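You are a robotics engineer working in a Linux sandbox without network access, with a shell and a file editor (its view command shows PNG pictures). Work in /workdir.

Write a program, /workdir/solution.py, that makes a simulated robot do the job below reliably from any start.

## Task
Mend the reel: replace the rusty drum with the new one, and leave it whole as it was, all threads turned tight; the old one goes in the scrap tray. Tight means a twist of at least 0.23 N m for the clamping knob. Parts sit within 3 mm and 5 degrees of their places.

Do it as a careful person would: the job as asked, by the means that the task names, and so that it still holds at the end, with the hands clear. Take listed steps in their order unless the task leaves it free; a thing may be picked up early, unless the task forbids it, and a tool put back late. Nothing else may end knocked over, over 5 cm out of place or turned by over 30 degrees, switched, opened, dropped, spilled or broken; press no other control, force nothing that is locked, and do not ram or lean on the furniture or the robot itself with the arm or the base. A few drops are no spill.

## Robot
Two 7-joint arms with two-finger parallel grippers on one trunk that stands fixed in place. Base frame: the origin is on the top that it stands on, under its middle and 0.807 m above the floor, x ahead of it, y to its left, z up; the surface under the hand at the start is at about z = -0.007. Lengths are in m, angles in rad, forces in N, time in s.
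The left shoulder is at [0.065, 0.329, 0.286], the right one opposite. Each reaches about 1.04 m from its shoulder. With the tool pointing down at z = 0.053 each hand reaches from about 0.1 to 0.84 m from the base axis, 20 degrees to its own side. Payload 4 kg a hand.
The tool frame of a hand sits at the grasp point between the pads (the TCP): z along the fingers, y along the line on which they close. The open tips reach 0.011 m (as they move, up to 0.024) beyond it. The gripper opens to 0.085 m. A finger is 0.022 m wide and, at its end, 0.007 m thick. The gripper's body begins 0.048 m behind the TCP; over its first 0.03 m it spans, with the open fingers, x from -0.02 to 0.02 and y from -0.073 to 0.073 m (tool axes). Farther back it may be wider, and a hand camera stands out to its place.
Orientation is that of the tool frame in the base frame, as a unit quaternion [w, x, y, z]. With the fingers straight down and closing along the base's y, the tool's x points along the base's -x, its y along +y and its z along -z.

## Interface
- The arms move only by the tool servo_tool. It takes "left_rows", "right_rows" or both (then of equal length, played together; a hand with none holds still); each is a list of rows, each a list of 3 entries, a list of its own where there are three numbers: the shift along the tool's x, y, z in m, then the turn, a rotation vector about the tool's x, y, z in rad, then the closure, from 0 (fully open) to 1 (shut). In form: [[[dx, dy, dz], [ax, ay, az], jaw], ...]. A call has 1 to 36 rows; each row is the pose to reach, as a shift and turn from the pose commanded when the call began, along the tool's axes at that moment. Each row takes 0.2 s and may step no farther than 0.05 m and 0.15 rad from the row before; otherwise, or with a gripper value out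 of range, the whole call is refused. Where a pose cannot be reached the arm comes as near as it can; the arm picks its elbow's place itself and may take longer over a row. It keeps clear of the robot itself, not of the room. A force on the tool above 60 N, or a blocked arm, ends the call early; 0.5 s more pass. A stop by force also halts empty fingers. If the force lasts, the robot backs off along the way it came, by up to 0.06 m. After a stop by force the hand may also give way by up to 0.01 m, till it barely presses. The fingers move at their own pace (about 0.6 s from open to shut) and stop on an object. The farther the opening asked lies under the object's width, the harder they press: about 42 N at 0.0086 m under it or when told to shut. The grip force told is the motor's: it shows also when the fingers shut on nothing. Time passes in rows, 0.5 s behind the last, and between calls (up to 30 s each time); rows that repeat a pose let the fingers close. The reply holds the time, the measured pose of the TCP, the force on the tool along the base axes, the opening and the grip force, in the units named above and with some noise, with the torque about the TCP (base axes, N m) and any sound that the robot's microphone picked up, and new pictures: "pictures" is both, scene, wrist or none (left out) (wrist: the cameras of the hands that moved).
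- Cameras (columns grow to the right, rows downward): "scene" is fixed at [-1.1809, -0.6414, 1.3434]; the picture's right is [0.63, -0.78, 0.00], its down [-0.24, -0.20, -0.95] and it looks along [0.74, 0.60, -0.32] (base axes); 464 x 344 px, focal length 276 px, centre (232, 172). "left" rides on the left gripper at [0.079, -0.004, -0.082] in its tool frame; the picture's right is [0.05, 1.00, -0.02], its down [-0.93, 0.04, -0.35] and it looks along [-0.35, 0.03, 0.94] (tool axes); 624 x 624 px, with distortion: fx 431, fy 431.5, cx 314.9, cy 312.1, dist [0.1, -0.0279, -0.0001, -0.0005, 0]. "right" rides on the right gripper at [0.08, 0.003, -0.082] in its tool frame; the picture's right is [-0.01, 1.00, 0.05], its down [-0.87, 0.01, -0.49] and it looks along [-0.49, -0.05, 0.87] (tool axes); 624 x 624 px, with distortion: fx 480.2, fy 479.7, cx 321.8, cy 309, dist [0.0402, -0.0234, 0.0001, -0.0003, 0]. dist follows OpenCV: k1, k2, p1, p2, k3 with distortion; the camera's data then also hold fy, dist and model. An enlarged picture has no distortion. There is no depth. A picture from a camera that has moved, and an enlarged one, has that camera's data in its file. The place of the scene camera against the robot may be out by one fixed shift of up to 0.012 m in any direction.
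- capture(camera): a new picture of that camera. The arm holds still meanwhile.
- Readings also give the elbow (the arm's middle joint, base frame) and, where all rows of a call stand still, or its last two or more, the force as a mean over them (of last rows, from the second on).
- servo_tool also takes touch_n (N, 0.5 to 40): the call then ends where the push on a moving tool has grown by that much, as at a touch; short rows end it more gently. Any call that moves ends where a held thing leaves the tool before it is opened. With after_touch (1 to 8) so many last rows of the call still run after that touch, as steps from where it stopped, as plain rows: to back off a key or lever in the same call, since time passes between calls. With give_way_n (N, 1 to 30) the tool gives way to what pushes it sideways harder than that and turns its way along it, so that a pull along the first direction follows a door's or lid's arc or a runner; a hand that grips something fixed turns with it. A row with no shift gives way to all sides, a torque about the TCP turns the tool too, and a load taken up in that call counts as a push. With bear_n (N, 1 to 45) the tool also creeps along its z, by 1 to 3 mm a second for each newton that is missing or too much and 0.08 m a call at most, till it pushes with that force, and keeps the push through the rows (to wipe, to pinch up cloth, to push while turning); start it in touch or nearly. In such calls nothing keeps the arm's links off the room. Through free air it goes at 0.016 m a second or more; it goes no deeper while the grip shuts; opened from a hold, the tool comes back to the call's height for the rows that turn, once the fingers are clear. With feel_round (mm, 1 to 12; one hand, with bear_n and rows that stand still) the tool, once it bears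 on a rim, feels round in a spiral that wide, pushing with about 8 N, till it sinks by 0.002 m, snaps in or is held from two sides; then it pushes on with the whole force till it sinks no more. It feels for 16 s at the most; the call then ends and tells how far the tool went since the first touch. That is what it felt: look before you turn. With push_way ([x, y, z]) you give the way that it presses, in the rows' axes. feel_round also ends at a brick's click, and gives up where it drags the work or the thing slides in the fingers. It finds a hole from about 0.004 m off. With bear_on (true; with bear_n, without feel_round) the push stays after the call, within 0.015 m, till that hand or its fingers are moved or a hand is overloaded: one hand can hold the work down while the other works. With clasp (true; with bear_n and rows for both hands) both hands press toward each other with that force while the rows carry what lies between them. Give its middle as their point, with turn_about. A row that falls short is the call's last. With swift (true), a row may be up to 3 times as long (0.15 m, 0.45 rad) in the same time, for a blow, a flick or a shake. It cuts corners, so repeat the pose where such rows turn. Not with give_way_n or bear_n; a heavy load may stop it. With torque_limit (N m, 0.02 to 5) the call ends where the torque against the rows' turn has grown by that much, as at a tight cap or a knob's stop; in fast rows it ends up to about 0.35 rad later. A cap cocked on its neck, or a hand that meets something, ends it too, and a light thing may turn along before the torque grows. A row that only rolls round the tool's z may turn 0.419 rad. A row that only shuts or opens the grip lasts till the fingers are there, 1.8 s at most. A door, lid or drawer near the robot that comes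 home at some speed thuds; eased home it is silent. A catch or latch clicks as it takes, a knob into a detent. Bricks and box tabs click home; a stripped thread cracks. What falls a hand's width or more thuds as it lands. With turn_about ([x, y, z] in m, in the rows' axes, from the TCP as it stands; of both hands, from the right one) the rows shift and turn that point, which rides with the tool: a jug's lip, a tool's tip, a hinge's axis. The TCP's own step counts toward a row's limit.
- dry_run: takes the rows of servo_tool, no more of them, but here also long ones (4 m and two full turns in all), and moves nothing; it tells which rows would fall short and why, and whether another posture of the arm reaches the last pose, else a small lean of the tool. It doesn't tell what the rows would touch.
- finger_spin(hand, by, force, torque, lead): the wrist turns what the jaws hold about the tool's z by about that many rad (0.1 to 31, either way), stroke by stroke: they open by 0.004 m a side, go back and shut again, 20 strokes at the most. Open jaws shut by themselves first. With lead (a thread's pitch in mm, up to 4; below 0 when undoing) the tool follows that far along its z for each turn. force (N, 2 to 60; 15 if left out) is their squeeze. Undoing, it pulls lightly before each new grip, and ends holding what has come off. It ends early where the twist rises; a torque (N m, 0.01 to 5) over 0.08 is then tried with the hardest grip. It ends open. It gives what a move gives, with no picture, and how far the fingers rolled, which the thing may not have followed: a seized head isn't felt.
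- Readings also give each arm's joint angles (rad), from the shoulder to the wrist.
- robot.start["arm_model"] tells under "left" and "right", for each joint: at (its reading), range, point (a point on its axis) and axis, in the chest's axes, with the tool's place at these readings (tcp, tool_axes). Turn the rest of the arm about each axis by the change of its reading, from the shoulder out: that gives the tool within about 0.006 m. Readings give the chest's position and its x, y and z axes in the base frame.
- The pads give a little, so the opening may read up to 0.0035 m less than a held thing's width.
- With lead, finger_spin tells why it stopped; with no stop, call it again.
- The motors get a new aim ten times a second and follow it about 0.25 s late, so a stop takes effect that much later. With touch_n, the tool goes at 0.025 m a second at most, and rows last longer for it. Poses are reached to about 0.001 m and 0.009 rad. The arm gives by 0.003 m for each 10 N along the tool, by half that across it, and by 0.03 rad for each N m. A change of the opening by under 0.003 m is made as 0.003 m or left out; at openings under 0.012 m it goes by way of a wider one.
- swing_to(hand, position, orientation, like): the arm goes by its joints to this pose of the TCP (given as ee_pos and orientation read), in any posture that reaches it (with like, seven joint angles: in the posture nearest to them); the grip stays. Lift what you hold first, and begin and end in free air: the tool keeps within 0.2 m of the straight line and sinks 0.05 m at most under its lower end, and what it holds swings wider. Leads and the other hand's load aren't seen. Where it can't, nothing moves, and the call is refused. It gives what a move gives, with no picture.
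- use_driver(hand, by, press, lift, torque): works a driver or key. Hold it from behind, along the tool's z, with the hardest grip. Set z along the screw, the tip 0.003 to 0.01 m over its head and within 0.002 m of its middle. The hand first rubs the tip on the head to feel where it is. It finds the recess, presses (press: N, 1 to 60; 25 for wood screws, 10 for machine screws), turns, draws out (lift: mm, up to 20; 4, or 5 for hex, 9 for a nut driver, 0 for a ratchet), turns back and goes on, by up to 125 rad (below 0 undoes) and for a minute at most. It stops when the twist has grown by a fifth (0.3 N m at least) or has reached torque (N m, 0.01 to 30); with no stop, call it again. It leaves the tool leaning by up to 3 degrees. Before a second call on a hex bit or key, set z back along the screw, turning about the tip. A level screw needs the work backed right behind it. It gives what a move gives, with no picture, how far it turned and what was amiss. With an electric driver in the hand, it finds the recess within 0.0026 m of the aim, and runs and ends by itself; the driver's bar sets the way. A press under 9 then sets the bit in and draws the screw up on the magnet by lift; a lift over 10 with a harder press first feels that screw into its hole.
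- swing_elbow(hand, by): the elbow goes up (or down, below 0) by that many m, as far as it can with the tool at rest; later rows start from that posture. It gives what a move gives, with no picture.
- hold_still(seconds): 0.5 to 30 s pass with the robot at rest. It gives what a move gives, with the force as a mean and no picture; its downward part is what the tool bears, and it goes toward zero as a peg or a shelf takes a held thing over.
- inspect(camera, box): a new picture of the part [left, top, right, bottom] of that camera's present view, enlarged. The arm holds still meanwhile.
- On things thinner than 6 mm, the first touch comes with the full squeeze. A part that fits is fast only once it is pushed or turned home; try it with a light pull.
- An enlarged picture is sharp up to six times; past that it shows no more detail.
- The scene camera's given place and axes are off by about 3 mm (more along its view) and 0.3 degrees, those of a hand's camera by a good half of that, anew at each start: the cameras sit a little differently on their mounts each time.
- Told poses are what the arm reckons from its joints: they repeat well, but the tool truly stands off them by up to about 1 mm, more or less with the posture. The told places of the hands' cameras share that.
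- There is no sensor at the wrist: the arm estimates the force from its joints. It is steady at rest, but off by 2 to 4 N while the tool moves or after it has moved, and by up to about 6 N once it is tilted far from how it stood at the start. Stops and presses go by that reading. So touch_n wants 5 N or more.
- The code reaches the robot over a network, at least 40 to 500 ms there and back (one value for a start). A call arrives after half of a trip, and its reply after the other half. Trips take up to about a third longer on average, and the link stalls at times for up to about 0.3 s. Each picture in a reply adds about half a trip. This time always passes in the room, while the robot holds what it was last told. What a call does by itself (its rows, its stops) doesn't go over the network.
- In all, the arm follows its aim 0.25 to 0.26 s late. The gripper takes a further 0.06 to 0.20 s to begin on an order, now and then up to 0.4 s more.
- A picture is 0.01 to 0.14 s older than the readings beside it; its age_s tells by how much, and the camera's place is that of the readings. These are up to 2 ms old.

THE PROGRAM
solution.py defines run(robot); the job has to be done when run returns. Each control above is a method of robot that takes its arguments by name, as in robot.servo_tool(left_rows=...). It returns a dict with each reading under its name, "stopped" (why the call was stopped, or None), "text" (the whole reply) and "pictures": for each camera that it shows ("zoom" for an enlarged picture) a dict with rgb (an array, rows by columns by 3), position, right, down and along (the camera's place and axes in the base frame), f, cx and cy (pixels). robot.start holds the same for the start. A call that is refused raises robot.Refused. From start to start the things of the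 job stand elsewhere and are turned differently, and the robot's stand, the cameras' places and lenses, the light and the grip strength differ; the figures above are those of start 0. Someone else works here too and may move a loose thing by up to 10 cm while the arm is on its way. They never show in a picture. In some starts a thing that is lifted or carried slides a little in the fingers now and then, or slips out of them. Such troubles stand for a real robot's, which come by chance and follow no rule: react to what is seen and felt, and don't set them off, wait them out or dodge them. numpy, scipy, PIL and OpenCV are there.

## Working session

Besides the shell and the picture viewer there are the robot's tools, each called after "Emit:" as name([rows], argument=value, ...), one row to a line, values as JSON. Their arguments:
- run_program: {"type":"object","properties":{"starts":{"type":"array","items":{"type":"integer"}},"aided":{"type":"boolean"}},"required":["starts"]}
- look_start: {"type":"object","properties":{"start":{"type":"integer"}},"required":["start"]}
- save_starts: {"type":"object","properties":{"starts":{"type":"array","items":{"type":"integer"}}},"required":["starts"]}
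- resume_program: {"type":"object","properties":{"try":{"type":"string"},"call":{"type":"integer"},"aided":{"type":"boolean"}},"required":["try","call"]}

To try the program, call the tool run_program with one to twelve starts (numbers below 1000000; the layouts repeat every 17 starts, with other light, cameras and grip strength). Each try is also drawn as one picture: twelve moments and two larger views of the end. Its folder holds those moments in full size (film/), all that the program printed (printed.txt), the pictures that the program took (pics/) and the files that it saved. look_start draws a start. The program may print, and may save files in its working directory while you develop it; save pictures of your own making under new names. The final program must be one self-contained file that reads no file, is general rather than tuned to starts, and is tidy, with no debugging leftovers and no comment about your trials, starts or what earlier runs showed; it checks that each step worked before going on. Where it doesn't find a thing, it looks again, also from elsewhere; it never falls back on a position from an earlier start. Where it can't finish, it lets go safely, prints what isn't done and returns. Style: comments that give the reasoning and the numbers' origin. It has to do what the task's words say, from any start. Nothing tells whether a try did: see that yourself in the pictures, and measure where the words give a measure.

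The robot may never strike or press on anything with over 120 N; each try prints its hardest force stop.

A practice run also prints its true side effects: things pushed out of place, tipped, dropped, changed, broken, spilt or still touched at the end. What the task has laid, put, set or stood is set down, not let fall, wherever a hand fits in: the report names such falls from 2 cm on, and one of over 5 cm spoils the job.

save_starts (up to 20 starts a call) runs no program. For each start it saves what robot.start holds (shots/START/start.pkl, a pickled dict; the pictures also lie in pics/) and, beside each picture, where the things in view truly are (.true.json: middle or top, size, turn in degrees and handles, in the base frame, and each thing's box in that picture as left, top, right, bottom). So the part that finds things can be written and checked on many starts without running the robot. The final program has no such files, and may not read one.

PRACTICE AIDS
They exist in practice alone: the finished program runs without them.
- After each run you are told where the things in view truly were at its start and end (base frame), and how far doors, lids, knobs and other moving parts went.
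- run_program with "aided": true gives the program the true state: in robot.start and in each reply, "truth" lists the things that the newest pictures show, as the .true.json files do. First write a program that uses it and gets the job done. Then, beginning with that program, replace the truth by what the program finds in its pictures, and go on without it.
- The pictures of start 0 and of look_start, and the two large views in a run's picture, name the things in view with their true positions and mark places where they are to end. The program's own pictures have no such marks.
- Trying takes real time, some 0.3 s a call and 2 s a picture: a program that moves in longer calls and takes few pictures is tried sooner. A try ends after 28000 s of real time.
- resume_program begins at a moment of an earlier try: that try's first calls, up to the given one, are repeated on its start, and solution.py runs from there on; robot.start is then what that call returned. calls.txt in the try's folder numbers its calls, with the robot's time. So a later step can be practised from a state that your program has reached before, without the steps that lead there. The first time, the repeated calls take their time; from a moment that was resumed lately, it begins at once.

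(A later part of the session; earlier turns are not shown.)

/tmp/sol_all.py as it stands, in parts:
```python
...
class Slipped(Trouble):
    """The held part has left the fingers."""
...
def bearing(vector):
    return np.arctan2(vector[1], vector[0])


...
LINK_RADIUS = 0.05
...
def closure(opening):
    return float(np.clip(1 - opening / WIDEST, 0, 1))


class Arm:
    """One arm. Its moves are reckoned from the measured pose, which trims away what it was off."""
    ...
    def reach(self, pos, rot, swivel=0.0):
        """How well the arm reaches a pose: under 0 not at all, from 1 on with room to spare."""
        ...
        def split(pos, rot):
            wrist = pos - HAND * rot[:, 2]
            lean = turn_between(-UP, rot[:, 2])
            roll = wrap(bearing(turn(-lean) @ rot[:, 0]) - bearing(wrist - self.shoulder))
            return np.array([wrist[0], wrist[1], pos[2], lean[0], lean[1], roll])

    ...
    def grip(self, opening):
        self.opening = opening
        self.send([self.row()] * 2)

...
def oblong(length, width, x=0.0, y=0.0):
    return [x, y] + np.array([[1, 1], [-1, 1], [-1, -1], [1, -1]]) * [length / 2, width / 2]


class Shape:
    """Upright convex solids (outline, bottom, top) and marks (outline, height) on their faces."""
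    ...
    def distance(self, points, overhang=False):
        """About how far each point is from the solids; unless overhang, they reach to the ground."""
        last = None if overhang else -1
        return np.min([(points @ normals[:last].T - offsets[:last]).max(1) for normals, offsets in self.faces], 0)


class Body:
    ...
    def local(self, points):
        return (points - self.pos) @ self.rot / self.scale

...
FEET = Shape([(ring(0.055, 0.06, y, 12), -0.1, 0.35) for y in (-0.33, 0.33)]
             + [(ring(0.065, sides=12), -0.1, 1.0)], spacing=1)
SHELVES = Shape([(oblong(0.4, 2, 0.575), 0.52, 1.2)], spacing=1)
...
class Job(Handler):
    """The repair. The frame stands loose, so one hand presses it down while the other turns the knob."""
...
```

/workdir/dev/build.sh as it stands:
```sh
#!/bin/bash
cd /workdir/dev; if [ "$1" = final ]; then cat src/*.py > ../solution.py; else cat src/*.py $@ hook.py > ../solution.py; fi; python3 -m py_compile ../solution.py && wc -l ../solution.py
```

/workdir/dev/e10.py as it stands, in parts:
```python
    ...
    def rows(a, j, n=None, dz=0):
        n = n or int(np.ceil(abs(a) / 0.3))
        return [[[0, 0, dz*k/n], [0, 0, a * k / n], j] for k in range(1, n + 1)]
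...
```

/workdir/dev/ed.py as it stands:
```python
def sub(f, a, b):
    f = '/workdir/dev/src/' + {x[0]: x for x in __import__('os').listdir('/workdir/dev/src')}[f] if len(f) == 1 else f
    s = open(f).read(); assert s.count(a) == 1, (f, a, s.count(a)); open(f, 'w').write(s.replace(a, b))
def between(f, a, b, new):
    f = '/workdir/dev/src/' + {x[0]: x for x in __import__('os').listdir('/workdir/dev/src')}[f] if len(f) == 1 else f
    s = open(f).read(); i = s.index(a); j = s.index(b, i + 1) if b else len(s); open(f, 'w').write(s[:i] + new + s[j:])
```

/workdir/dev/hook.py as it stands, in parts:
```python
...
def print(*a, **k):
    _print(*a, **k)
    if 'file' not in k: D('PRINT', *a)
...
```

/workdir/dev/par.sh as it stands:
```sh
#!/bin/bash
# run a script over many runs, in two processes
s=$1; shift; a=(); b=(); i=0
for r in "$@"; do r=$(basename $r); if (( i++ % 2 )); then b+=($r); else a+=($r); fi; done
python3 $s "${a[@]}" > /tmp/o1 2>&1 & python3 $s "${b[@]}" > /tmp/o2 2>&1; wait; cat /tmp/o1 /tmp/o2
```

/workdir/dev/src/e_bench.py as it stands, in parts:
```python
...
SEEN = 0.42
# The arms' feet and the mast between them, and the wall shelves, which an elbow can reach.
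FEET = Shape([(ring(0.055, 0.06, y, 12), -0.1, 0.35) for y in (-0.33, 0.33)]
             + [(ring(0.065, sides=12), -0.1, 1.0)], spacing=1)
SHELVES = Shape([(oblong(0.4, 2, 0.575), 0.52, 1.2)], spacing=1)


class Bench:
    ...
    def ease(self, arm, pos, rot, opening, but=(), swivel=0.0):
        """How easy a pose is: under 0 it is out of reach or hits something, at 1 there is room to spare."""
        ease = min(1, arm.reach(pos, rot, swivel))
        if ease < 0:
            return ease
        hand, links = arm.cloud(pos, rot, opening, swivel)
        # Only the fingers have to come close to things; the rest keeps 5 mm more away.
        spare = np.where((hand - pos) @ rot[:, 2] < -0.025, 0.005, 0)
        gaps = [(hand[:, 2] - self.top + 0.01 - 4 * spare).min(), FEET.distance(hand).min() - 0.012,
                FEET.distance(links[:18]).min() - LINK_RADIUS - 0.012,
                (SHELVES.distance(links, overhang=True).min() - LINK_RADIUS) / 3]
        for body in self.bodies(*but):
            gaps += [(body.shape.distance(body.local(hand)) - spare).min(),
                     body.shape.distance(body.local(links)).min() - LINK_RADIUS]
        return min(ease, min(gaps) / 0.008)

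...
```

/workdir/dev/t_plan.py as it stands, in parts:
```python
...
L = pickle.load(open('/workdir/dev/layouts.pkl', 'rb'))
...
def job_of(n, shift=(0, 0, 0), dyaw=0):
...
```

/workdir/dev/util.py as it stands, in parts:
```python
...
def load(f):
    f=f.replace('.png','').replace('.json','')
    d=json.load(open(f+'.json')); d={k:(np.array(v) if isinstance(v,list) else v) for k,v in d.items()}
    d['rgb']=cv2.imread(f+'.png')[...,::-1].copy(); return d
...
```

View /tmp/m.png

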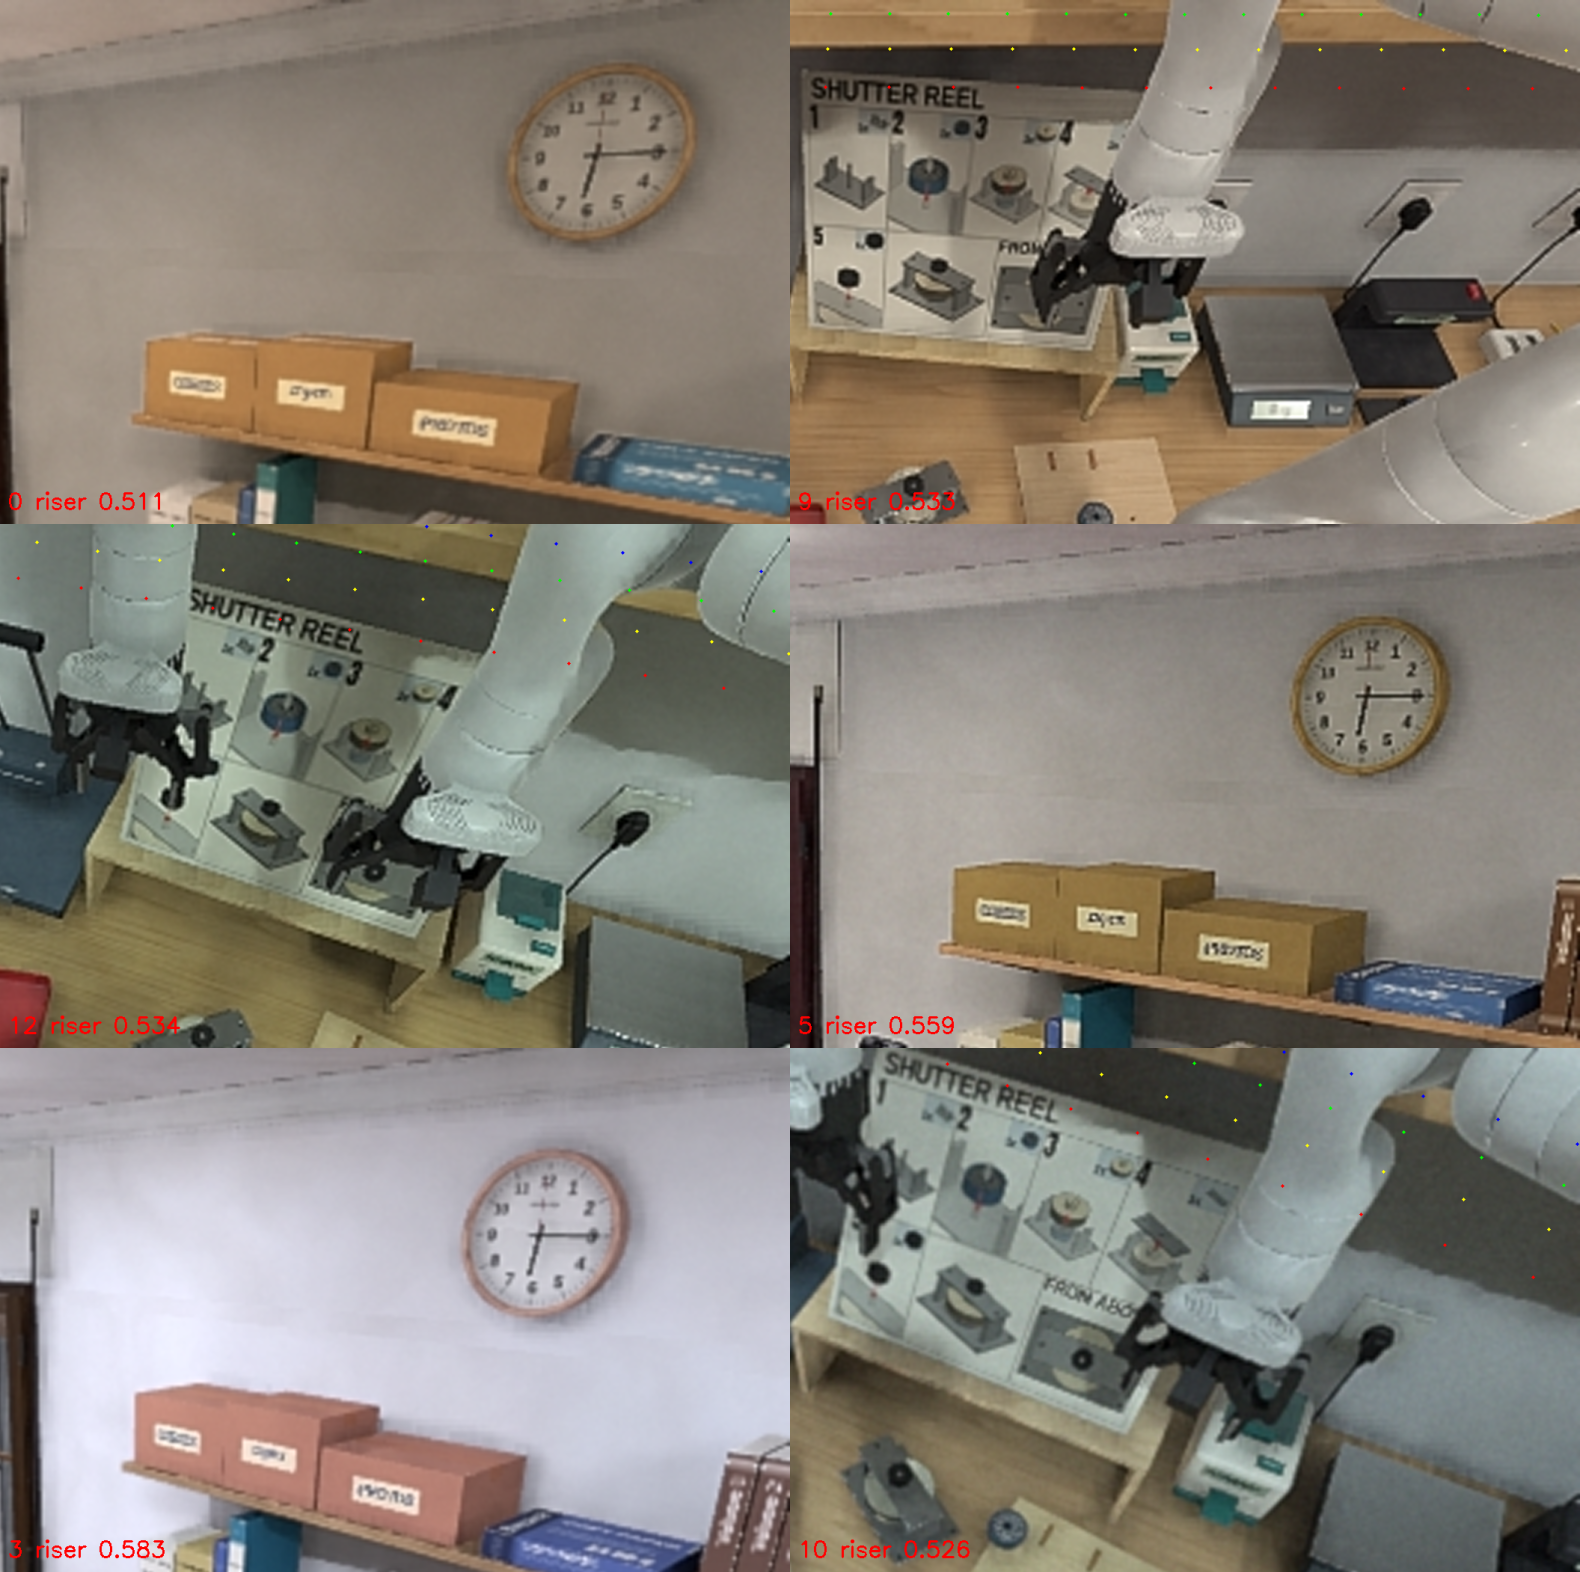

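```bash
cd /workdir/dev; cat > t.py <<'E'
from t_plan import *
for d in sorted(glob.glob('/workdir/runs/03[01]_*'),key=lambda d:int(d.split('start')[1])%17):
    n=int(d.split('start')[1])%17; S,_=pickle.load(open(d+'/states.pkl','rb')); p,R,_=S[-1]['things']['riser']; t=job_of(n).things['riser']
    pr=L[n].get('postage label printer'); o=''
    if pr:
        a=np.radians(pr['yaw']+90); o=[round(pr['centre'][0]-.155-(y-pr['centre'][1])*np.tan(a),3) for y in (-.2,.2,.6)]
    print(n,np.round(p[:2],3),'err',round(1000*t.local(p)[0]),round(np.degrees(bearing(R[:,0])-t.yaw)),'front',round(max(.375,p[0]-.11),3),'envelope',o)
E
python3 t.py
```

```text
0 [0.438 0.034] err 2 0 front 0.375 envelope [np.float64(0.407), np.float64(0.407), np.float64(0.407)]
1 [ 0.536 -0.028] err -4 -1 front 0.426 envelope [np.float64(0.464), np.float64(0.45), np.float64(0.436)]
2 [ 0.494 -0.046] err 1 1 front 0.384 envelope [np.float64(0.429), np.float64(0.408), np.float64(0.387)]
3 [0.51  0.218] err 2 -1 front 0.4 envelope [np.float64(0.414), np.float64(0.449), np.float64(0.484)]
4 [0.518 0.   ] err 0 0 front 0.408 envelope [np.float64(0.462), np.float64(0.441), np.float64(0.42)]
5 [ 0.484 -0.088] err 0 0 front 0.375 envelope [np.float64(0.475), np.float64(0.454), np.float64(0.433)]
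5 [ 0.488 -0.088] err 4 0 front 0.378 envelope [np.float64(0.475), np.float64(0.454), np.float64(0.433)]
6 [ 0.518 -0.056] err 0 -1 front 0.408 envelope [np.float64(0.461), np.float64(0.482), np.float64(0.503)]
6 [ 0.518 -0.062] err 0 -1 front 0.408 envelope [np.float64(0.461), np.float64(0.482), np.float64(0.503)]
7 [0.508 0.184] err 3 0 front 0.398 envelope [np.float64(0.434), np.float64(0.468), np.float64(0.503)]
7 [0.506 0.192] err 0 0 front 0.396 envelope [np.float64(0.434), np.float64(0.468), np.float64(0.503)]
8 [ 0.466 -0.07 ] err -2 0 front 0.375 envelope [np.float64(0.431), np.float64(0.459), np.float64(0.487)]
8 [ 0.468 -0.074] err 0 0 front 0.375 envelope [np.float64(0.431), np.float64(0.459), np.float64(0.487)]
9 [ 0.458 -0.094] err -1 0 front 0.375 envelope [np.float64(0.371), np.float64(0.364), np.float64(0.357)]
10 [0.45  0.284] err -1 -1 front 0.375 envelope [np.float64(0.45), np.float64(0.408), np.float64(0.366)]
10 [0.452 0.284] err 1 1 front 0.375 envelope [np.float64(0.45), np.float64(0.408), np.float64(0.366)]
11 [ 0.502 -0.118] err 0 1 front 0.392 envelope [np.float64(0.424), np.float64(0.438), np.float64(0.452)]
12 [ 0.456 -0.084] err -4 -1 front 0.375 envelope 
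12 [ 0.458 -0.08 ] err -3 -1 front 0.375 envelope 
13 [0.522 0.212] err 3 -1 front 0.412 envelope [np.float64(0.42), np.float64(0.462), np.float64(0.504)]
13 [0.514 0.18 ] err 2 -1 front 0.404 envelope [np.float64(0.42), np.float64(0.462), np.float64(0.504)]
14 [0.516 0.256] err 3 0 front 0.406 envelope [np.float64(0.402), np.float64(0.416), np.float64(0.43)]
```

```bash
cd /workdir/dev; python3 - <<'E'
from ed import *
sub('e','''# The arms' feet and the mast between them, and the wall shelves, which an elbow can reach.''','''# The arms' feet and the mast between them.''')
sub('e','''SHELVES = Shape([(oblong(0.4, 2, 0.575), 0.52, 1.2)], spacing=1)
''','')
sub('e','''        gaps = [(hand[:, 2] - self.top + 0.01 - 4 * spare).min(), FEET.distance(hand).min() - 0.012,
                FEET.distance(links[:18]).min() - LINK_RADIUS - 0.012,
                (SHELVES.distance(links, overhang=True).min() - LINK_RADIUS) / 3]''','''        # The wall shelves begin 0.52 m up, beyond the hands' starting pose and at most 0.11 m before the leaflet.
        shelf_edge = [max(0.375, self.things["riser"].pos[0] - 0.11), 0.52]
        gaps = [(hand[:, 2] - self.top + 0.01 - 4 * spare).min(), FEET.distance(hand).min() - 0.012,
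                FEET.distance(links[:18]).min() - LINK_RADIUS - 0.012,
                (np.linalg.norm(np.maximum(shelf_edge - links[:, ::2], 0), axis=1).min() - LINK_RADIUS) / 3]''')
E
timeout 575 ./par.sh t_rand.py 2 5 10 21 $(seq 30 65) | cut -c1-110 | sort -n
```

```text
2 ok [375.  27.] -71 right new drum>frame:r-0.2 29s
5 ok [418.  21.] -103 right rusty drum>tray:r0.35 22s
10 ok [389.  44.] -102 right rusty drum>tray:r0.2 new drum>frame:r-0.2 30s
21 ok [409. -55.] -87 right 28s
30 ok [236. 197.] -64 right rusty drum>tray:l-0.2 22s
31 ok [270. 164.] -51 right rusty drum>tray:l-0.2 15s
32 ok [354. 244.] -121 right rusty drum>tray:r0.35 17s
33 ok [388.   3.] -119 right new drum>frame:r-0.2 spool>frame:r0.2 30s
34 ok [233. 270.] -118 right rusty drum>tray:r0.35 26s
35 ok [192. 208.] -101 right rusty drum>tray:r0.35 28s
36 ok [337. 157.] -100 right rusty drum>tray:r0.35 28s
37 ok [221. 218.] -110 right rusty drum>tray:r0.5 28s
38 ok [413. 344.] -102 left 21s
39 ok [381. -17.] -67 right 25s
40 ok [192. -33.] -102 right rusty drum>tray:r-0.2 new drum>frame:r-0.35 22s
41 ok [238. 332.] -107 right rusty drum>tray:l-0.5 18s
42 ok [ 200. -127.] -76 left rusty drum>tray:r-0.35 new drum>frame:l0.2 22s
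43 ok [287. 254.] -101 right rusty drum>tray:l-0.35 spool>frame:r-0.2 28s
44 ok [313. -25.] -98 right new drum>frame:r-0.2 22s
45 ok [299.  23.] -108 right new drum>frame:r-0.2 23s
46 ok [297. 199.] -94 right rusty drum>tray:r0.35 29s
47 ok [216. 108.] -91 right 24s
48 ok [256. 254.] -60 right rusty drum>tray:r0.5 20s
49 FAIL ('knob', 'bench') the hands have no room to hold the frame and turn the knob [189. 286.] -126 right 0s
50 FAIL ('knob', 'bench') no hand has room over the reel [164. 208.] -97 None 0s
51 ok [ 351. -125.] -91 right 26s
52 ok [ 183. -104.] -71 left rusty drum>tray:l-0.35 new drum>frame:l0.2 23s
53 ok [300. 210.] -43 right rusty drum>tray:r0.35 new drum>frame:r-0.2 23s
54 ok [292. 251.] -56 right rusty drum>tray:l-0.2 31s
55 ok [264. -41.] -89 right new drum>frame:r-0.2 28s
56 ok [298.   8.] -102 right new drum>frame:r-0.2 28s
57 ok [245. 341.] -112 right rusty drum>tray:l-0.35 16s
58 ok [252. 303.] -64 right rusty drum>tray:l-0.35 spool>frame:r0.2 21s
59 ok [271. 303.] -115 right rusty drum>tray:l-0.35 new drum>frame:r-0.2 17s
60 ok [309. 371.] -99 left spool>bench:l-0.2 rusty drum>tray:l-0.2 new drum>frame:l-0.2 spool>frame:l-0.2 20s
61 ok [185. 216.] -73 right knob>bench:r-0.2 plate>knob:r0.2 spool>bench:r-0.2 rusty drum>tray:l-0.35 new drum
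62 ok [263.  18.] -55 right rusty drum>tray:r-0.35 27s
63 ok [296. -31.] -112 right plate>knob:r-0.2 new drum>frame:r-0.2 plate>frame:r-0.2 31s
64 ok [308.   0.] -74 right new drum>frame:r-0.2 26s
65 ok [196. -27.] -121 right rusty drum>tray:r-0.2 33s
```

```bash
cd /workdir/dev; python3 - <<'E'
from ed import *
sub('e','# The wall shelves begin 0.52 m up, beyond the hands\' starting pose and at most 0.11 m before the leaflet.','# The wall shelves begin 0.52 m up, at least 0.375 m ahead and at most 0.11 m before the leaflet.')
E
grep -B3 -A5 "PRINT the part" ../runs/031_start75/dbg.txt | cut -c1-130
cat > drop.py <<'E'


# ---- dev only: lets parts go on the way, to try the recovery
_send, _init = Arm.send, Job.__init__
_S = dict(grip=None, left=None, drops=0)
def _jinit(self, robot):
    _init(self, robot); _S['job'] = self; _S['dice'] = np.random.default_rng(int(np.asarray(robot.start['pictures']['left']['rgb']).sum()))
Job.__init__ = _jinit
def _dsend(self, rows, pictures="none", **options):
    job, dice = _S['job'], _S['dice']
    if job.grip is not _S['grip']:
        _S['grip'] = job.grip; _S['left'] = int(dice.integers(5, 19)) if job.grip and _S['drops'] < 5 and dice.random() < 0.4 else None
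    if job.grip and job.grip.arm is self and _S['left'] is not None and not options and pictures == 'none':
        n = _S['left']; _S['left'] -= len(rows)
        if _S['left'] < 0:
            _S['left'] = None; _S['drops'] += 1; rows = rows + [rows[-1]] * 3
            _send(self, rows[:n] + [[*r[:2], closure(self.width + 0.004)] for r in rows[n:n + 3]])
            print('DROP', job.grip.name, np.round(1000 * (self.pos - job.things[job.grip.name].pos)))
            raise Slipped("x")
    return _send(self, rows, pictures, **options)
Arm.send = _dsend
E
./build.sh drop.py
```

```text
[216 t=621]   fit rusty drum ok 0.92 d [-0.   0.1 -0.3] dyaw 0.0 tilt 0.0 h 3.2 
[220 t=631]   comes_off True [-0.2 -2.3 -3.7]
[221 t=633]   [221] ['stopped in row 5 (left hand): the held thing left the tool; the commanded pose is now the measured one']
[221 t=633] PRINT the part slipped out of the fingers; trying again
[224 t=638]   fit rusty drum ok 0.93 d [ 0.8  0.3 -0.3] dyaw -86.2 tilt 0.2 h 2.9 
[224 t=638] PLAN rusty drum tray 3.11 left 4.71 tilt -0.35 1s
[226 t=642]   fit frame ok 0.71 d [0.4 0.1 0. ] dyaw -0.0 tilt 0.0 h 0.0 
[226 t=642]   fit rusty drum ok 0.93 d [-0.3 -0.3 -0. ] dyaw 0.0 tilt 0.2 h 2.8 
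[230 t=652]   comes_off True [ 0.4  1.  -2.7]
1569 ../solution.py
```

Emit:
run_program(starts=[82,83,84,85,86,88], aided=true)

```text
start 82: the program ran to its end; ended at 682 s after 291 calls; force stops 0; side effects: none; picture: runs/032_start82/film.png
truly, at the start (base frame, m): reel frame middle [0.23, 0.354, 0.027], turned -80.0 degrees; new drum middle [0.197, 0.049, 0.007], turned 107.0 degrees; strap spool middle [0.23, 0.354, 0.027], turned -80.0 degrees; side plate middle [0.23, 0.354, 0.046], turned -80.0 degrees; clamping knob middle [0.23, 0.354, 0.058], turned 147.0 degrees; reel scrap top [0.285, 0.554, -0.005], turned -104.0 degrees; reel leaflet middle [0.607, 0.253, 0.259], turned -90.0 degrees; punch lever middle [0.617, 0.697, 0.269], turned to -0.0 degrees (shut 0.0, open 60.0); postage label printer print button middle [0.529, -0.133, 0.085], slid to -0.0 (shut 0.0, open 0.002); reel parts board middle [0.23, 0.031, 0.0], turned -58.0 degrees; label roll lid middle [0.606, -0.108, 0.088], turned to -0.0 degrees (shut 0.0, open 100.0); leaflet riser middle [0.588, 0.253, 0.058], turned -90.0 degrees; scrap tray middle [0.285, 0.554, 0.005], turned -104.0 degrees; postage label printer middle [0.56, -0.107, 0.037], turned -92.0 degrees; punch pins middle [0.628, 0.697, 0.065], slid to -0.0 (shut 0.0, open 0.015); punch waste drawer middle [0.524, 0.7, 0.003], slid to 0.0 (shut 0.0, open 0.116)
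truly, at the end (base frame, m): reel frame middle [0.229, 0.354, 0.027], turned -79.0 degrees; new drum middle [0.229, 0.354, 0.003], turned 122.0 degrees; strap spool middle [0.229, 0.354, 0.027], turned -83.0 degrees; side plate middle [0.339, 0.27, -0.008], turned -74.0 degrees; clamping knob middle [0.408, 0.299, 0.0], turned 155.0 degrees; rusty drum middle [0.285, 0.548, 0.003], turned 63.0 degrees; reel scrap top [0.285, 0.554, -0.005], turned -104.0 degrees; calculator minus key middle [0.194, -0.553, 0.008], slid to -0.0 (shut 0.0, open 0.002); calculator times key middle [0.223, -0.552, 0.011], slid to -0.0 (shut 0.0, open 0.002); calculator plus key middle [0.165, -0.554, 0.005], slid to -0.0 (shut 0.0, open 0.002); calculator three key middle [0.193, -0.523, 0.008], slid to -0.0 (shut 0.0, open 0.002); calculator six key middle [0.222, -0.522, 0.011], slid to -0.0 (shut 0.0, open 0.002); calculator equals key middle [0.164, -0.524, 0.005], slid to -0.0 (shut 0.0, open 0.002); calculator divide key middle [0.252, -0.551, 0.014], slid to -0.0 (shut 0.0, open 0.002); calculator nine key middle [0.251, -0.521, 0.014], slid to -0.0 (shut 0.0, open 0.002); calculator two key middle [0.192, -0.493, 0.008], slid to -0.0 (shut 0.0, open 0.002)
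truly, parts that move: punch lever turns from 0 (shut) to 60 (open) degrees: -0 at the start, -0 to -0 on the way, -0 at the end; postage label printer print button slides from 0 (shut) to 2 (open) mm: -0 at the start, -0 to -0 on the way, -0 at the end; label roll lid turns from 0 (shut) to 100 (open) degrees: -0 at the start, -0 to -0 on the way, -0 at the end; punch pins slides from 0 (shut) to 15 (open) mm: -0 at the start, -0 to -0 on the way, -0 at the end; punch waste drawer slides from 0 (shut) to 116 (open) mm: 0 at the start, 0 to 0 on the way, 0 at the end; calculator nine key slides from 0 (shut) to 2 (open) mm: -0 at the start, -0 to -0 on the way, -0 at the end; calculator five key slides from 0 (shut) to 2 (open) mm: -0 at the start, -0 to -0 on the way, -0 at the end; calculator eight key slides from 0 (shut) to 2 (open) mm: -0 at the start, -0 to -0 on the way, -0 at the end
DROP spool [ -1.  -3. 112.]
x; trying again
  [279] ['heard: thud']
DROP plate [-69.  21. 113.]
x; trying again
no hand has room to grip the plate; trying again
no hand has room to grip the plate; trying again
no hand has room to grip the plate; trying again
no hand has room to grip the plate; trying again
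no hand has room to grip the plate; trying again
no hand has room to grip the plate; trying again
no hand has room to grip the plate; trying again
no hand has room to grip the plate; trying again
no hand has room to grip the plate; trying again
Giving up, as the plate could not be brought to the frame. Not done: put the side plate back; put the knob back and tighten it.
calls 291 pictures 45

start 83: the program ran to its end; ended at 552 s after 179 calls; force stops 0; side effects: none; picture: runs/032_start83/film.png
truly, at the start (base frame, m): reel frame middle [0.201, -0.037, 0.03], turned -82.0 degrees; new drum middle [0.316, -0.27, 0.01], turned -140.0 degrees; strap spool middle [0.201, -0.037, 0.031], turned -82.0 degrees; side plate middle [0.201, -0.037, 0.05], turned -82.0 degrees; clamping knob middle [0.201, -0.037, 0.062], turned -55.0 degrees; reel scrap top [0.22, 0.179, -0.002], turned -119.0 degrees; reel leaflet middle [0.565, -0.078, 0.261], turned -85.0 degrees; reel parts board middle [0.295, -0.295, 0.003], turned -87.0 degrees; leaflet riser middle [0.547, -0.08, 0.061], turned -85.0 degrees; punch lever middle [0.538, 0.364, 0.27], turned to -0.0 degrees (shut 0.0, open 60.0); alkaline battery middle [0.067, -0.225, 0.0], turned -28.0 degrees; scrap tray middle [0.22, 0.179, 0.007], turned -119.0 degrees; label roll lid middle [0.59, -0.439, 0.092], turned to -0.0 degrees (shut 0.0, open 100.0); postage label printer middle [0.544, -0.441, 0.04], turned -87.0 degrees; punch pins middle [0.548, 0.365, 0.067], slid to -0.0 (shut 0.0, open 0.015); punch waste drawer middle [0.446, 0.36, 0.006], slid to 0.0 (shut 0.0, open 0.115)
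truly, at the end (base frame, m): reel frame middle [0.201, -0.038, 0.03], turned -82.0 degrees; new drum middle [0.316, -0.27, 0.01], turned -140.0 degrees; strap spool middle [0.201, -0.038, 0.031], turned -82.0 degrees; side plate middle [0.122, -0.083, -0.005], turned -75.0 degrees; clamping knob middle [0.34, 0.02, 0.003], turned 8.0 degrees; reel scrap top [0.22, 0.179, -0.002], turned -119.0 degrees; receipt pad middle [0.205, -0.687, -0.004], turned -84.0 degrees; calculator four key middle [0.232, -0.822, 0.014], slid to -0.0 (shut 0.0, open 0.002); calculator one key middle [0.203, -0.825, 0.011], slid to -0.0 (shut 0.0, open 0.002); calculator seven key middle [0.26, -0.818, 0.017], slid to -0.0 (shut 0.0, open 0.002); calculator clear key middle [0.174, -0.828, 0.008], slid to -0.0 (shut 0.0, open 0.002); calculator five key middle [0.235, -0.852, 0.014], slid to -0.0 (shut 0.0, open 0.002); calculator two key middle [0.206, -0.855, 0.011], slid to -0.0 (shut 0.0, open 0.002); calculator eight key middle [0.264, -0.848, 0.017], slid to -0.0 (shut 0.0, open 0.002); calculator zero key middle [0.177, -0.858, 0.008], slid to -0.0 (shut 0.0, open 0.002); punch lever middle [0.538, 0.364, 0.27], turned to -0.0 degrees (shut 0.0, open 60.0)
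truly, parts that move: punch lever turns from 0 (shut) to 60 (open) degrees: -0 at the start, -0 to -0 on the way, -0 at the end; label roll lid turns from 0 (shut) to 100 (open) degrees: -0 at the start, -0 to -0 on the way, -0 at the end; punch pins slides from 0 (shut) to 15 (open) mm: -0 at the start, -0 to -0 on the way, -0 at the end; punch waste drawer slides from 0 (shut) to 115 (open) mm: 0 at the start, 0 to 0 on the way, 0 at the end; calculator clear key slides from 0 (shut) to 2 (open) mm: -0 at the start, -0 to -0 on the way, -0 at the end; calculator zero key slides from 0 (shut) to 2 (open) mm: -0 at the start, -0 to -0 on the way, -0 at the end; calculator three key slides from 0 (shut) to 2 (open) mm: -0 at the start, -0 to -0 on the way, -0 at the end; calculator equals key slides from 0 (shut) to 2 (open) mm: -0 at the start, -0 to -0 on the way, -0 at the end
DROP plate [ 0. -0. 76.]
x; trying again
no hand has room to grip the plate; trying again
no hand has room to grip the plate; trying again
no hand has room to grip the plate; trying again
no hand has room to grip the plate; trying again
no hand has room to grip the plate; trying again
no hand has room to grip the plate; trying again
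no hand has room to grip the plate; trying again
no hand has room to grip the plate; trying again
no hand has room to grip the plate; trying again
Giving up, as the plate could not be brought to the knob. Not done: take the side plate off; take the spool off; put the rusty drum in the scrap tray; put the new drum on; put the spool back; put the side plate back; put the knob back and tighten it.
calls 179 pictures 23

start 84: the program ran to its end; ended at 1130 s after 449 calls; force stops 0; side effects: none; picture: runs/032_start84/film.png
truly, at the start (base frame, m): reel frame middle [0.253, 0.221, 0.026], turned -92.0 degrees; new drum middle [0.315, 0.038, 0.008], turned 115.0 degrees; strap spool middle [0.253, 0.221, 0.027], turned -92.0 degrees; side plate middle [0.253, 0.221, 0.045], turned -92.0 degrees; clamping knob middle [0.253, 0.221, 0.055], turned -134.0 degrees; reel scrap top [0.272, 0.441, -0.004], turned -97.0 degrees; reel leaflet middle [0.569, 0.17, 0.26], turned -96.0 degrees; punch lever middle [0.633, 0.639, 0.261], turned to -0.0 degrees (shut 0.0, open 60.0); reel parts board middle [0.299, -0.035, 0.001], turned -96.0 degrees; leaflet riser middle [0.55, 0.172, 0.06], turned -96.0 degrees; postage label printer print button middle [0.52, -0.188, 0.088], slid to -0.0 (shut 0.0, open 0.002); label roll lid middle [0.6, -0.166, 0.092], turned to -0.0 degrees (shut 0.0, open 100.0); scrap tray middle [0.272, 0.441, 0.006], turned -97.0 degrees; postage label printer middle [0.553, -0.163, 0.04], turned -94.0 degrees; punch waste drawer middle [0.544, 0.645, 0.004], slid to 0.0 (shut 0.0, open 0.112); punch pins middle [0.643, 0.638, 0.064], slid to -0.0 (shut 0.0, open 0.014)
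truly, at the end (base frame, m): reel frame middle [0.251, 0.221, 0.026], turned -93.0 degrees; strap spool middle [0.251, 0.222, 0.027], turned -95.0 degrees; side plate middle [0.252, 0.222, 0.045], turned 86.0 degrees; clamping knob middle [0.251, 0.221, 0.054], turned 89.0 degrees; rusty drum middle [0.273, 0.441, 0.004], turned -97.0 degrees; reel scrap top [0.272, 0.441, -0.004], turned -97.0 degrees; calculator six key middle [0.202, -0.567, 0.013], slid to -0.0 (shut 0.0, open 0.002); calculator three key middle [0.173, -0.567, 0.01], slid to -0.0 (shut 0.0, open 0.002); calculator times key middle [0.202, -0.597, 0.013], slid to -0.0 (shut 0.0, open 0.002); calculator five key middle [0.202, -0.537, 0.013], slid to -0.0 (shut 0.0, open 0.002); calculator nine key middle [0.231, -0.567, 0.016], slid to -0.0 (shut 0.0, open 0.002); calculator minus key middle [0.173, -0.597, 0.01], slid to -0.0 (shut 0.0, open 0.002); calculator two key middle [0.173, -0.537, 0.01], slid to -0.0 (shut 0.0, open 0.002); calculator divide key middle [0.231, -0.597, 0.016], slid to -0.0 (shut 0.0, open 0.002); calculator eight key middle [0.231, -0.537, 0.016], slid to -0.0 (shut 0.0, open 0.002); calculator equals key middle [0.144, -0.567, 0.007], slid to -0.0 (shut 0.0, open 0.002)
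truly, parts that move: punch lever turns from 0 (shut) to 60 (open) degrees: -0 at the start, -0 to -0 on the way, -0 at the end; postage label printer print button slides from 0 (shut) to 2 (open) mm: -0 at the start, -0 to -0 on the way, -0 at the end; label roll lid turns from 0 (shut) to 100 (open) degrees: -0 at the start, -0 to -0 on the way, -0 at the end; punch waste drawer slides from 0 (shut) to 112 (open) mm: 0 at the start, 0 to 0 on the way, 0 at the end; punch pins slides from 0 (shut) to 14 (open) mm: -0 at the start, -0 to -0 on the way, -0 at the end; postal scale tare button slides from 0 (shut) to 2 (open) mm: -0 at the start, -0 to -0 on the way, -0 at the end; calculator eight key slides from 0 (shut) to 2 (open) mm: -0 at the start, -0 to -0 on the way, -0 at the end; calculator nine key slides from 0 (shut) to 2 (open) mm: -0 at the start, -0 to -0 on the way, -0 at the end
  [153] ['heard: thud']
DROP knob [ 0.  0. 29.]
x; trying again
DROP plate [ 47. -27.  80.]
x; trying again
the part slipped out of the fingers; trying again
DROP plate [-4. -2. 95.]
x; trying again
DROP plate [ -4.  -2. 127.]
x; trying again
the knob was not where it had been; trying again
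The reel is mended.
calls 449 pictures 64

start 85: the program ran to its end; ended at 1220 s after 445 calls; force stops 0; side effects: none; picture: runs/032_start85/film.png
truly, at the start (base frame, m): reel frame middle [0.186, 0.057, 0.029], turned -72.0 degrees; new drum middle [0.205, -0.121, 0.009], turned 140.0 degrees; strap spool middle [0.186, 0.057, 0.03], turned -72.0 degrees; side plate middle [0.186, 0.057, 0.048], turned -72.0 degrees; reel scrap top [0.251, 0.337, -0.003], turned -113.0 degrees; reel leaflet middle [0.529, 0.03, 0.261], turned -90.0 degrees; punch lever middle [0.599, 0.463, 0.273], turned to -0.0 degrees (shut 0.0, open 60.0); leaflet riser middle [0.511, 0.031, 0.061], turned -90.0 degrees; punch pins middle [0.609, 0.463, 0.068], slid to -0.0 (shut 0.0, open 0.015); punch waste drawer middle [0.505, 0.464, 0.005], slid to 0.0 (shut 0.0, open 0.117); scrap tray middle [0.251, 0.337, 0.008], turned -113.0 degrees; heavy hole punch middle [0.541, 0.463, 0.044], turned -90.0 degrees; reel parts board middle [0.253, -0.233, 0.002], turned -89.0 degrees
truly, at the end (base frame, m): reel frame middle [0.183, 0.055, 0.029], turned -73.0 degrees; strap spool middle [0.183, 0.055, 0.03], turned -74.0 degrees; side plate middle [0.182, 0.054, 0.048], turned -73.0 degrees; clamping knob middle [0.183, 0.055, 0.059], turned -5.0 degrees; rusty drum middle [0.252, 0.342, 0.005], turned -59.0 degrees; reel scrap top [0.251, 0.337, -0.003], turned -113.0 degrees; receipt pad middle [0.21, -0.57, -0.004], turned 93.0 degrees; calculator one key middle [0.201, -0.707, 0.01], slid to -0.0 (shut 0.0, open 0.002); calculator four key middle [0.23, -0.706, 0.013], slid to -0.0 (shut 0.0, open 0.002); calculator clear key middle [0.172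, -0.709, 0.007], slid to -0.0 (shut 0.0, open 0.002); calculator seven key middle [0.259, -0.704, 0.016], slid to -0.0 (shut 0.0, open 0.002); calculator two key middle [0.203, -0.737, 0.01], slid to -0.0 (shut 0.0, open 0.002); calculator five key middle [0.232, -0.736, 0.013], slid to -0.0 (shut 0.0, open 0.002); calculator zero key middle [0.174, -0.739, 0.007], slid to -0.0 (shut 0.0, open 0.002); calculator eight key middle [0.261, -0.734, 0.016], slid to -0.0 (shut 0.0, open 0.002); small blue t-shirt middle [0.029, -0.74, 0.027], its own corners (two of the hem, then the upper outer ends) [[-0.051, -0.747, -0.005], [0.02, -0.736, -0.005], [0.077, -0.838, -0.006], [-0.026, -0.664, -0.006]], the middle of its top edge [0.115, -0.764, 0.001], 19% lying open
truly, parts that move: punch lever turns from 0 (shut) to 60 (open) degrees: -0 at the start, -0 to -0 on the way, -0 at the end; punch pins slides from 0 (shut) to 15 (open) mm: -0 at the start, -0 to -0 on the way, -0 at the end; punch waste drawer slides from 0 (shut) to 117 (open) mm: 0 at the start, 0 to 0 on the way, 0 at the end; top left bench drawer slides from 0 (shut) to 450 (open) mm: 0 at the start, 0 to 0 on the way, 0 at the end; label roll lid turns from 0 (shut) to 100 (open) degrees: -0 at the start, -0 to -0 on the way, -0 at the end; postage label printer print button slides from 0 (shut) to 2 (open) mm: -0 at the start, -0 to -0 on the way, -0 at the end; postal scale tare button slides from 0 (shut) to 2 (open) mm: -0 at the start, -0 to -0 on the way, -0 at the end; calculator one key slides from 0 (shut) to 2 (open) mm: -0 at the start, -0 to -0 on the way, -0 at the end
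DROP rusty drum [ -0.  -0. 127.]
x; trying again
DROP rusty drum [ -0.  -0. 106.]
x; trying again
  [230] ['heard: thud']
DROP rusty drum [ -0.  -1. 127.]
x; trying again
DROP new drum [  2.   4. 123.]
x; trying again
The reel is mended.
calls 445 pictures 60

start 86: the program ran to its end; ended at 993 s after 435 calls; force stops 0; side effects: none; picture: runs/032_start86/film.png
truly, at the start (base frame, m): reel frame middle [0.217, -0.054, 0.034], turned -111.0 degrees; new drum middle [0.355, -0.241, 0.015], turned 124.0 degrees; strap spool middle [0.217, -0.054, 0.035], turned -111.0 degrees; side plate middle [0.217, -0.054, 0.053], turned -111.0 degrees; reel scrap top [0.281, 0.229, 0.004], turned -90.0 degrees; reel leaflet middle [0.633, -0.023, 0.267], turned -87.0 degrees; leaflet riser middle [0.615, -0.025, 0.067], turned -87.0 degrees; postage label printer print button middle [0.596, -0.39, 0.091], slid to -0.0 (shut 0.0, open 0.002); scrap tray middle [0.281, 0.229, 0.014], turned -90.0 degrees; reel parts board middle [0.345, -0.311, 0.008], turned -106.0 degrees; label roll lid middle [0.67, -0.362, 0.094], turned to -0.0 degrees (shut 0.0, open 100.0); postage label printer middle [0.625, -0.363, 0.044], turned -88.0 degrees; postage label printer plug middle [0.781, -0.439, 0.169], turned -88.0 degrees; punch waste drawer middle [0.54, 0.44, 0.012], slid to 0.0 (shut 0.0, open 0.118); heavy hole punch middle [0.577, 0.441, 0.051], turned -88.0 degrees; postal scale middle [0.609, -0.589, 0.023], turned -88.0 degrees
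truly, at the end (base frame, m): reel frame middle [0.218, -0.054, 0.034], turned -112.0 degrees; strap spool middle [0.218, -0.054, 0.035], turned -51.0 degrees; side plate middle [0.218, -0.054, 0.053], turned -112.0 degrees; clamping knob middle [0.218, -0.054, 0.063], turned -88.0 degrees; receipt pad middle [0.282, -0.603, 0.002], turned -85.0 degrees; small blue t-shirt middle [0.106, -0.78, 0.034], its own corners (two of the hem, then the upper outer ends) [[0.027, -0.79, 0.001], [0.097, -0.776, 0.001], [0.158, -0.876, 0.001], [0.049, -0.705, 0.001]], the middle of its top edge [0.194, -0.801, 0.008], 19% lying open; calculator clear key middle [0.249, -0.744, 0.014], slid to -0.0 (shut 0.0, open 0.002); calculator one key middle [0.278, -0.741, 0.017], slid to -0.0 (shut 0.0, open 0.002); calculator four key middle [0.307, -0.738, 0.019], slid to -0.0 (shut 0.0, open 0.002); calculator zero key middle [0.252, -0.774, 0.014], slid to -0.0 (shut 0.0, open 0.002); calculator seven key middle [0.335, -0.736, 0.022], slid to -0.0 (shut 0.0, open 0.002); calculator two key middle [0.281, -0.771, 0.017], slid to -0.0 (shut 0.0, open 0.002); calculator five key middle [0.309, -0.768, 0.019], slid to -0.0 (shut 0.0, open 0.002); calculator eight key middle [0.338, -0.765, 0.022], slid to -0.0 (shut 0.0, open 0.002); desk calculator middle [0.322, -0.782, 0.014], turned -84.0 degrees; reel parts board middle [0.345, -0.311, 0.008], turned -106.0 degrees
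truly, parts that move: postage label printer print button slides from 0 (shut) to 2 (open) mm: -0 at the start, -0 to -0 on the way, -0 at the end; label roll lid turns from 0 (shut) to 100 (open) degrees: -0 at the start, -0 to -0 on the way, -0 at the end; punch waste drawer slides from 0 (shut) to 118 (open) mm: 0 at the start, 0 to 0 on the way, 0 at the end; calculator seven key slides from 0 (shut) to 2 (open) mm: -0 at the start, -0 to -0 on the way, -0 at the end; calculator clear key slides from 0 (shut) to 2 (open) mm: -0 at the start, -0 to -0 on the way, -0 at the end; calculator one key slides from 0 (shut) to 2 (open) mm: -0 at the start, -0 to -0 on the way, -0 at the end; calculator four key slides from 0 (shut) to 2 (open) mm: -0 at the start, -0 to -0 on the way, -0 at the end; calculator zero key slides from 0 (shut) to 2 (open) mm: -0 at the start, -0 to -0 on the way, -0 at the end
  [178] ['heard: thud']
DROP plate [ 23. -38.  21.]
x; trying again
DROP spool [ -1.   1. 130.]
x; trying again
DROP spool [  0.  -0. 131.]
x; trying again
The reel is mended.
calls 435 pictures 59

start 88: the program ran to its end; ended at 530 s after 184 calls; force stops 0; side effects: none; picture: runs/032_start88/film.png
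truly, at the start (base frame, m): reel frame middle [0.393, 0.246, 0.03], turned -98.0 degrees; new drum middle [0.245, -0.011, 0.011], turned 14.0 degrees; strap spool middle [0.393, 0.246, 0.031], turned -98.0 degrees; side plate middle [0.393, 0.246, 0.049], turned -98.0 degrees; clamping knob middle [0.393, 0.246, 0.059], turned -98.0 degrees; reel scrap top [0.326, 0.498, 0.0], turned -97.0 degrees; reel leaflet middle [0.602, 0.219, 0.263], turned -93.0 degrees; punch lever middle [0.67, 0.654, 0.275], turned to -0.0 degrees (shut 0.0, open 60.0); reel parts board middle [0.261, -0.043, 0.004], turned -94.0 degrees; leaflet riser middle [0.583, 0.221, 0.063], turned -93.0 degrees; postage label printer print button middle [0.542, -0.17, 0.088], slid to -0.0 (shut 0.0, open 0.002); label roll lid middle [0.62, -0.15, 0.092], turned to -0.0 degrees (shut 0.0, open 100.0); postage label printer middle [0.574, -0.146, 0.041], turned -95.0 degrees; scrap tray middle [0.326, 0.498, 0.01], turned -97.0 degrees; punch waste drawer middle [0.577, 0.661, 0.007], slid to 0.0 (shut 0.0, open 0.117); punch pins middle [0.68, 0.653, 0.07], slid to -0.0 (shut 0.0, open 0.015)
truly, at the end (base frame, m): reel frame middle [0.394, 0.245, 0.03], turned -99.0 degrees; new drum middle [0.245, -0.011, 0.011], turned 14.0 degrees; strap spool middle [0.394, 0.245, 0.031], turned -99.0 degrees; side plate middle [0.394, 0.245, 0.049], turned -99.0 degrees; clamping knob middle [0.126, 0.342, 0.004], turned 135.0 degrees; reel scrap top [0.326, 0.498, 0.0], turned -97.0 degrees; calculator minus key middle [0.187, -0.575, 0.013], slid to -0.0 (shut 0.0, open 0.002); calculator times key middle [0.216, -0.575, 0.015], slid to -0.0 (shut 0.0, open 0.002); calculator three key middle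 [0.188, -0.545, 0.013], slid to -0.0 (shut 0.0, open 0.002); calculator six key middle [0.217, -0.545, 0.015], slid to -0.0 (shut 0.0, open 0.002); calculator plus key middle [0.158, -0.574, 0.01], slid to -0.0 (shut 0.0, open 0.002); calculator equals key middle [0.159, -0.544, 0.01], slid to -0.0 (shut 0.0, open 0.002); calculator divide key middle [0.245, -0.575, 0.018], slid to -0.0 (shut 0.0, open 0.002); calculator nine key middle [0.246, -0.545, 0.018], slid to -0.0 (shut 0.0, open 0.002); calculator two key middle [0.188, -0.515, 0.013], slid to -0.0 (shut 0.0, open 0.002); calculator five key middle [0.217, -0.515, 0.015], slid to -0.0 (shut 0.0, open 0.002)
truly, parts that move: punch lever turns from 0 (shut) to 60 (open) degrees: -0 at the start, -0 to -0 on the way, -0 at the end; postage label printer print button slides from 0 (shut) to 2 (open) mm: -0 at the start, -0 to -0 on the way, -0 at the end; label roll lid turns from 0 (shut) to 100 (open) degrees: -0 at the start, -0 to -0 on the way, -0 at the end; punch waste drawer slides from 0 (shut) to 117 (open) mm: 0 at the start, 0 to 0 on the way, 0 at the end; punch pins slides from 0 (shut) to 15 (open) mm: -0 at the start, -0 to -0 on the way, -0 at the end; top left bench drawer slides from 0 (shut) to 450 (open) mm: 0 at the start, 0 to 0 on the way, 0 at the end; postal scale tare button slides from 0 (shut) to 2 (open) mm: -0 at the start, -0 to -0 on the way, -0 at the end; calculator one key slides from 0 (shut) to 2 (open) mm: -0 at the start, -0 to -0 on the way, -0 at the end
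  [166] ['heard: thud']
DROP knob [-75.   6.  68.]
x; trying again
no hand has room to grip the knob; trying again
no hand has room to grip the knob; trying again
no hand has room to grip the knob; trying again
no hand has room to grip the knob; trying again
no hand has room to grip the knob; trying again
no hand has room to grip the knob; trying again
no hand has room to grip the knob; trying again
no hand has room to grip the knob; trying again
no hand has room to grip the knob; trying again
Giving up, as the knob could not be brought to the bench. Not done: take the knob off; take the side plate off; take the spool off; put the rusty drum in the scrap tray; put the new drum on; put the spool back; put the side plate back; put the knob back and tighten it.
calls 184 pictures 22
```

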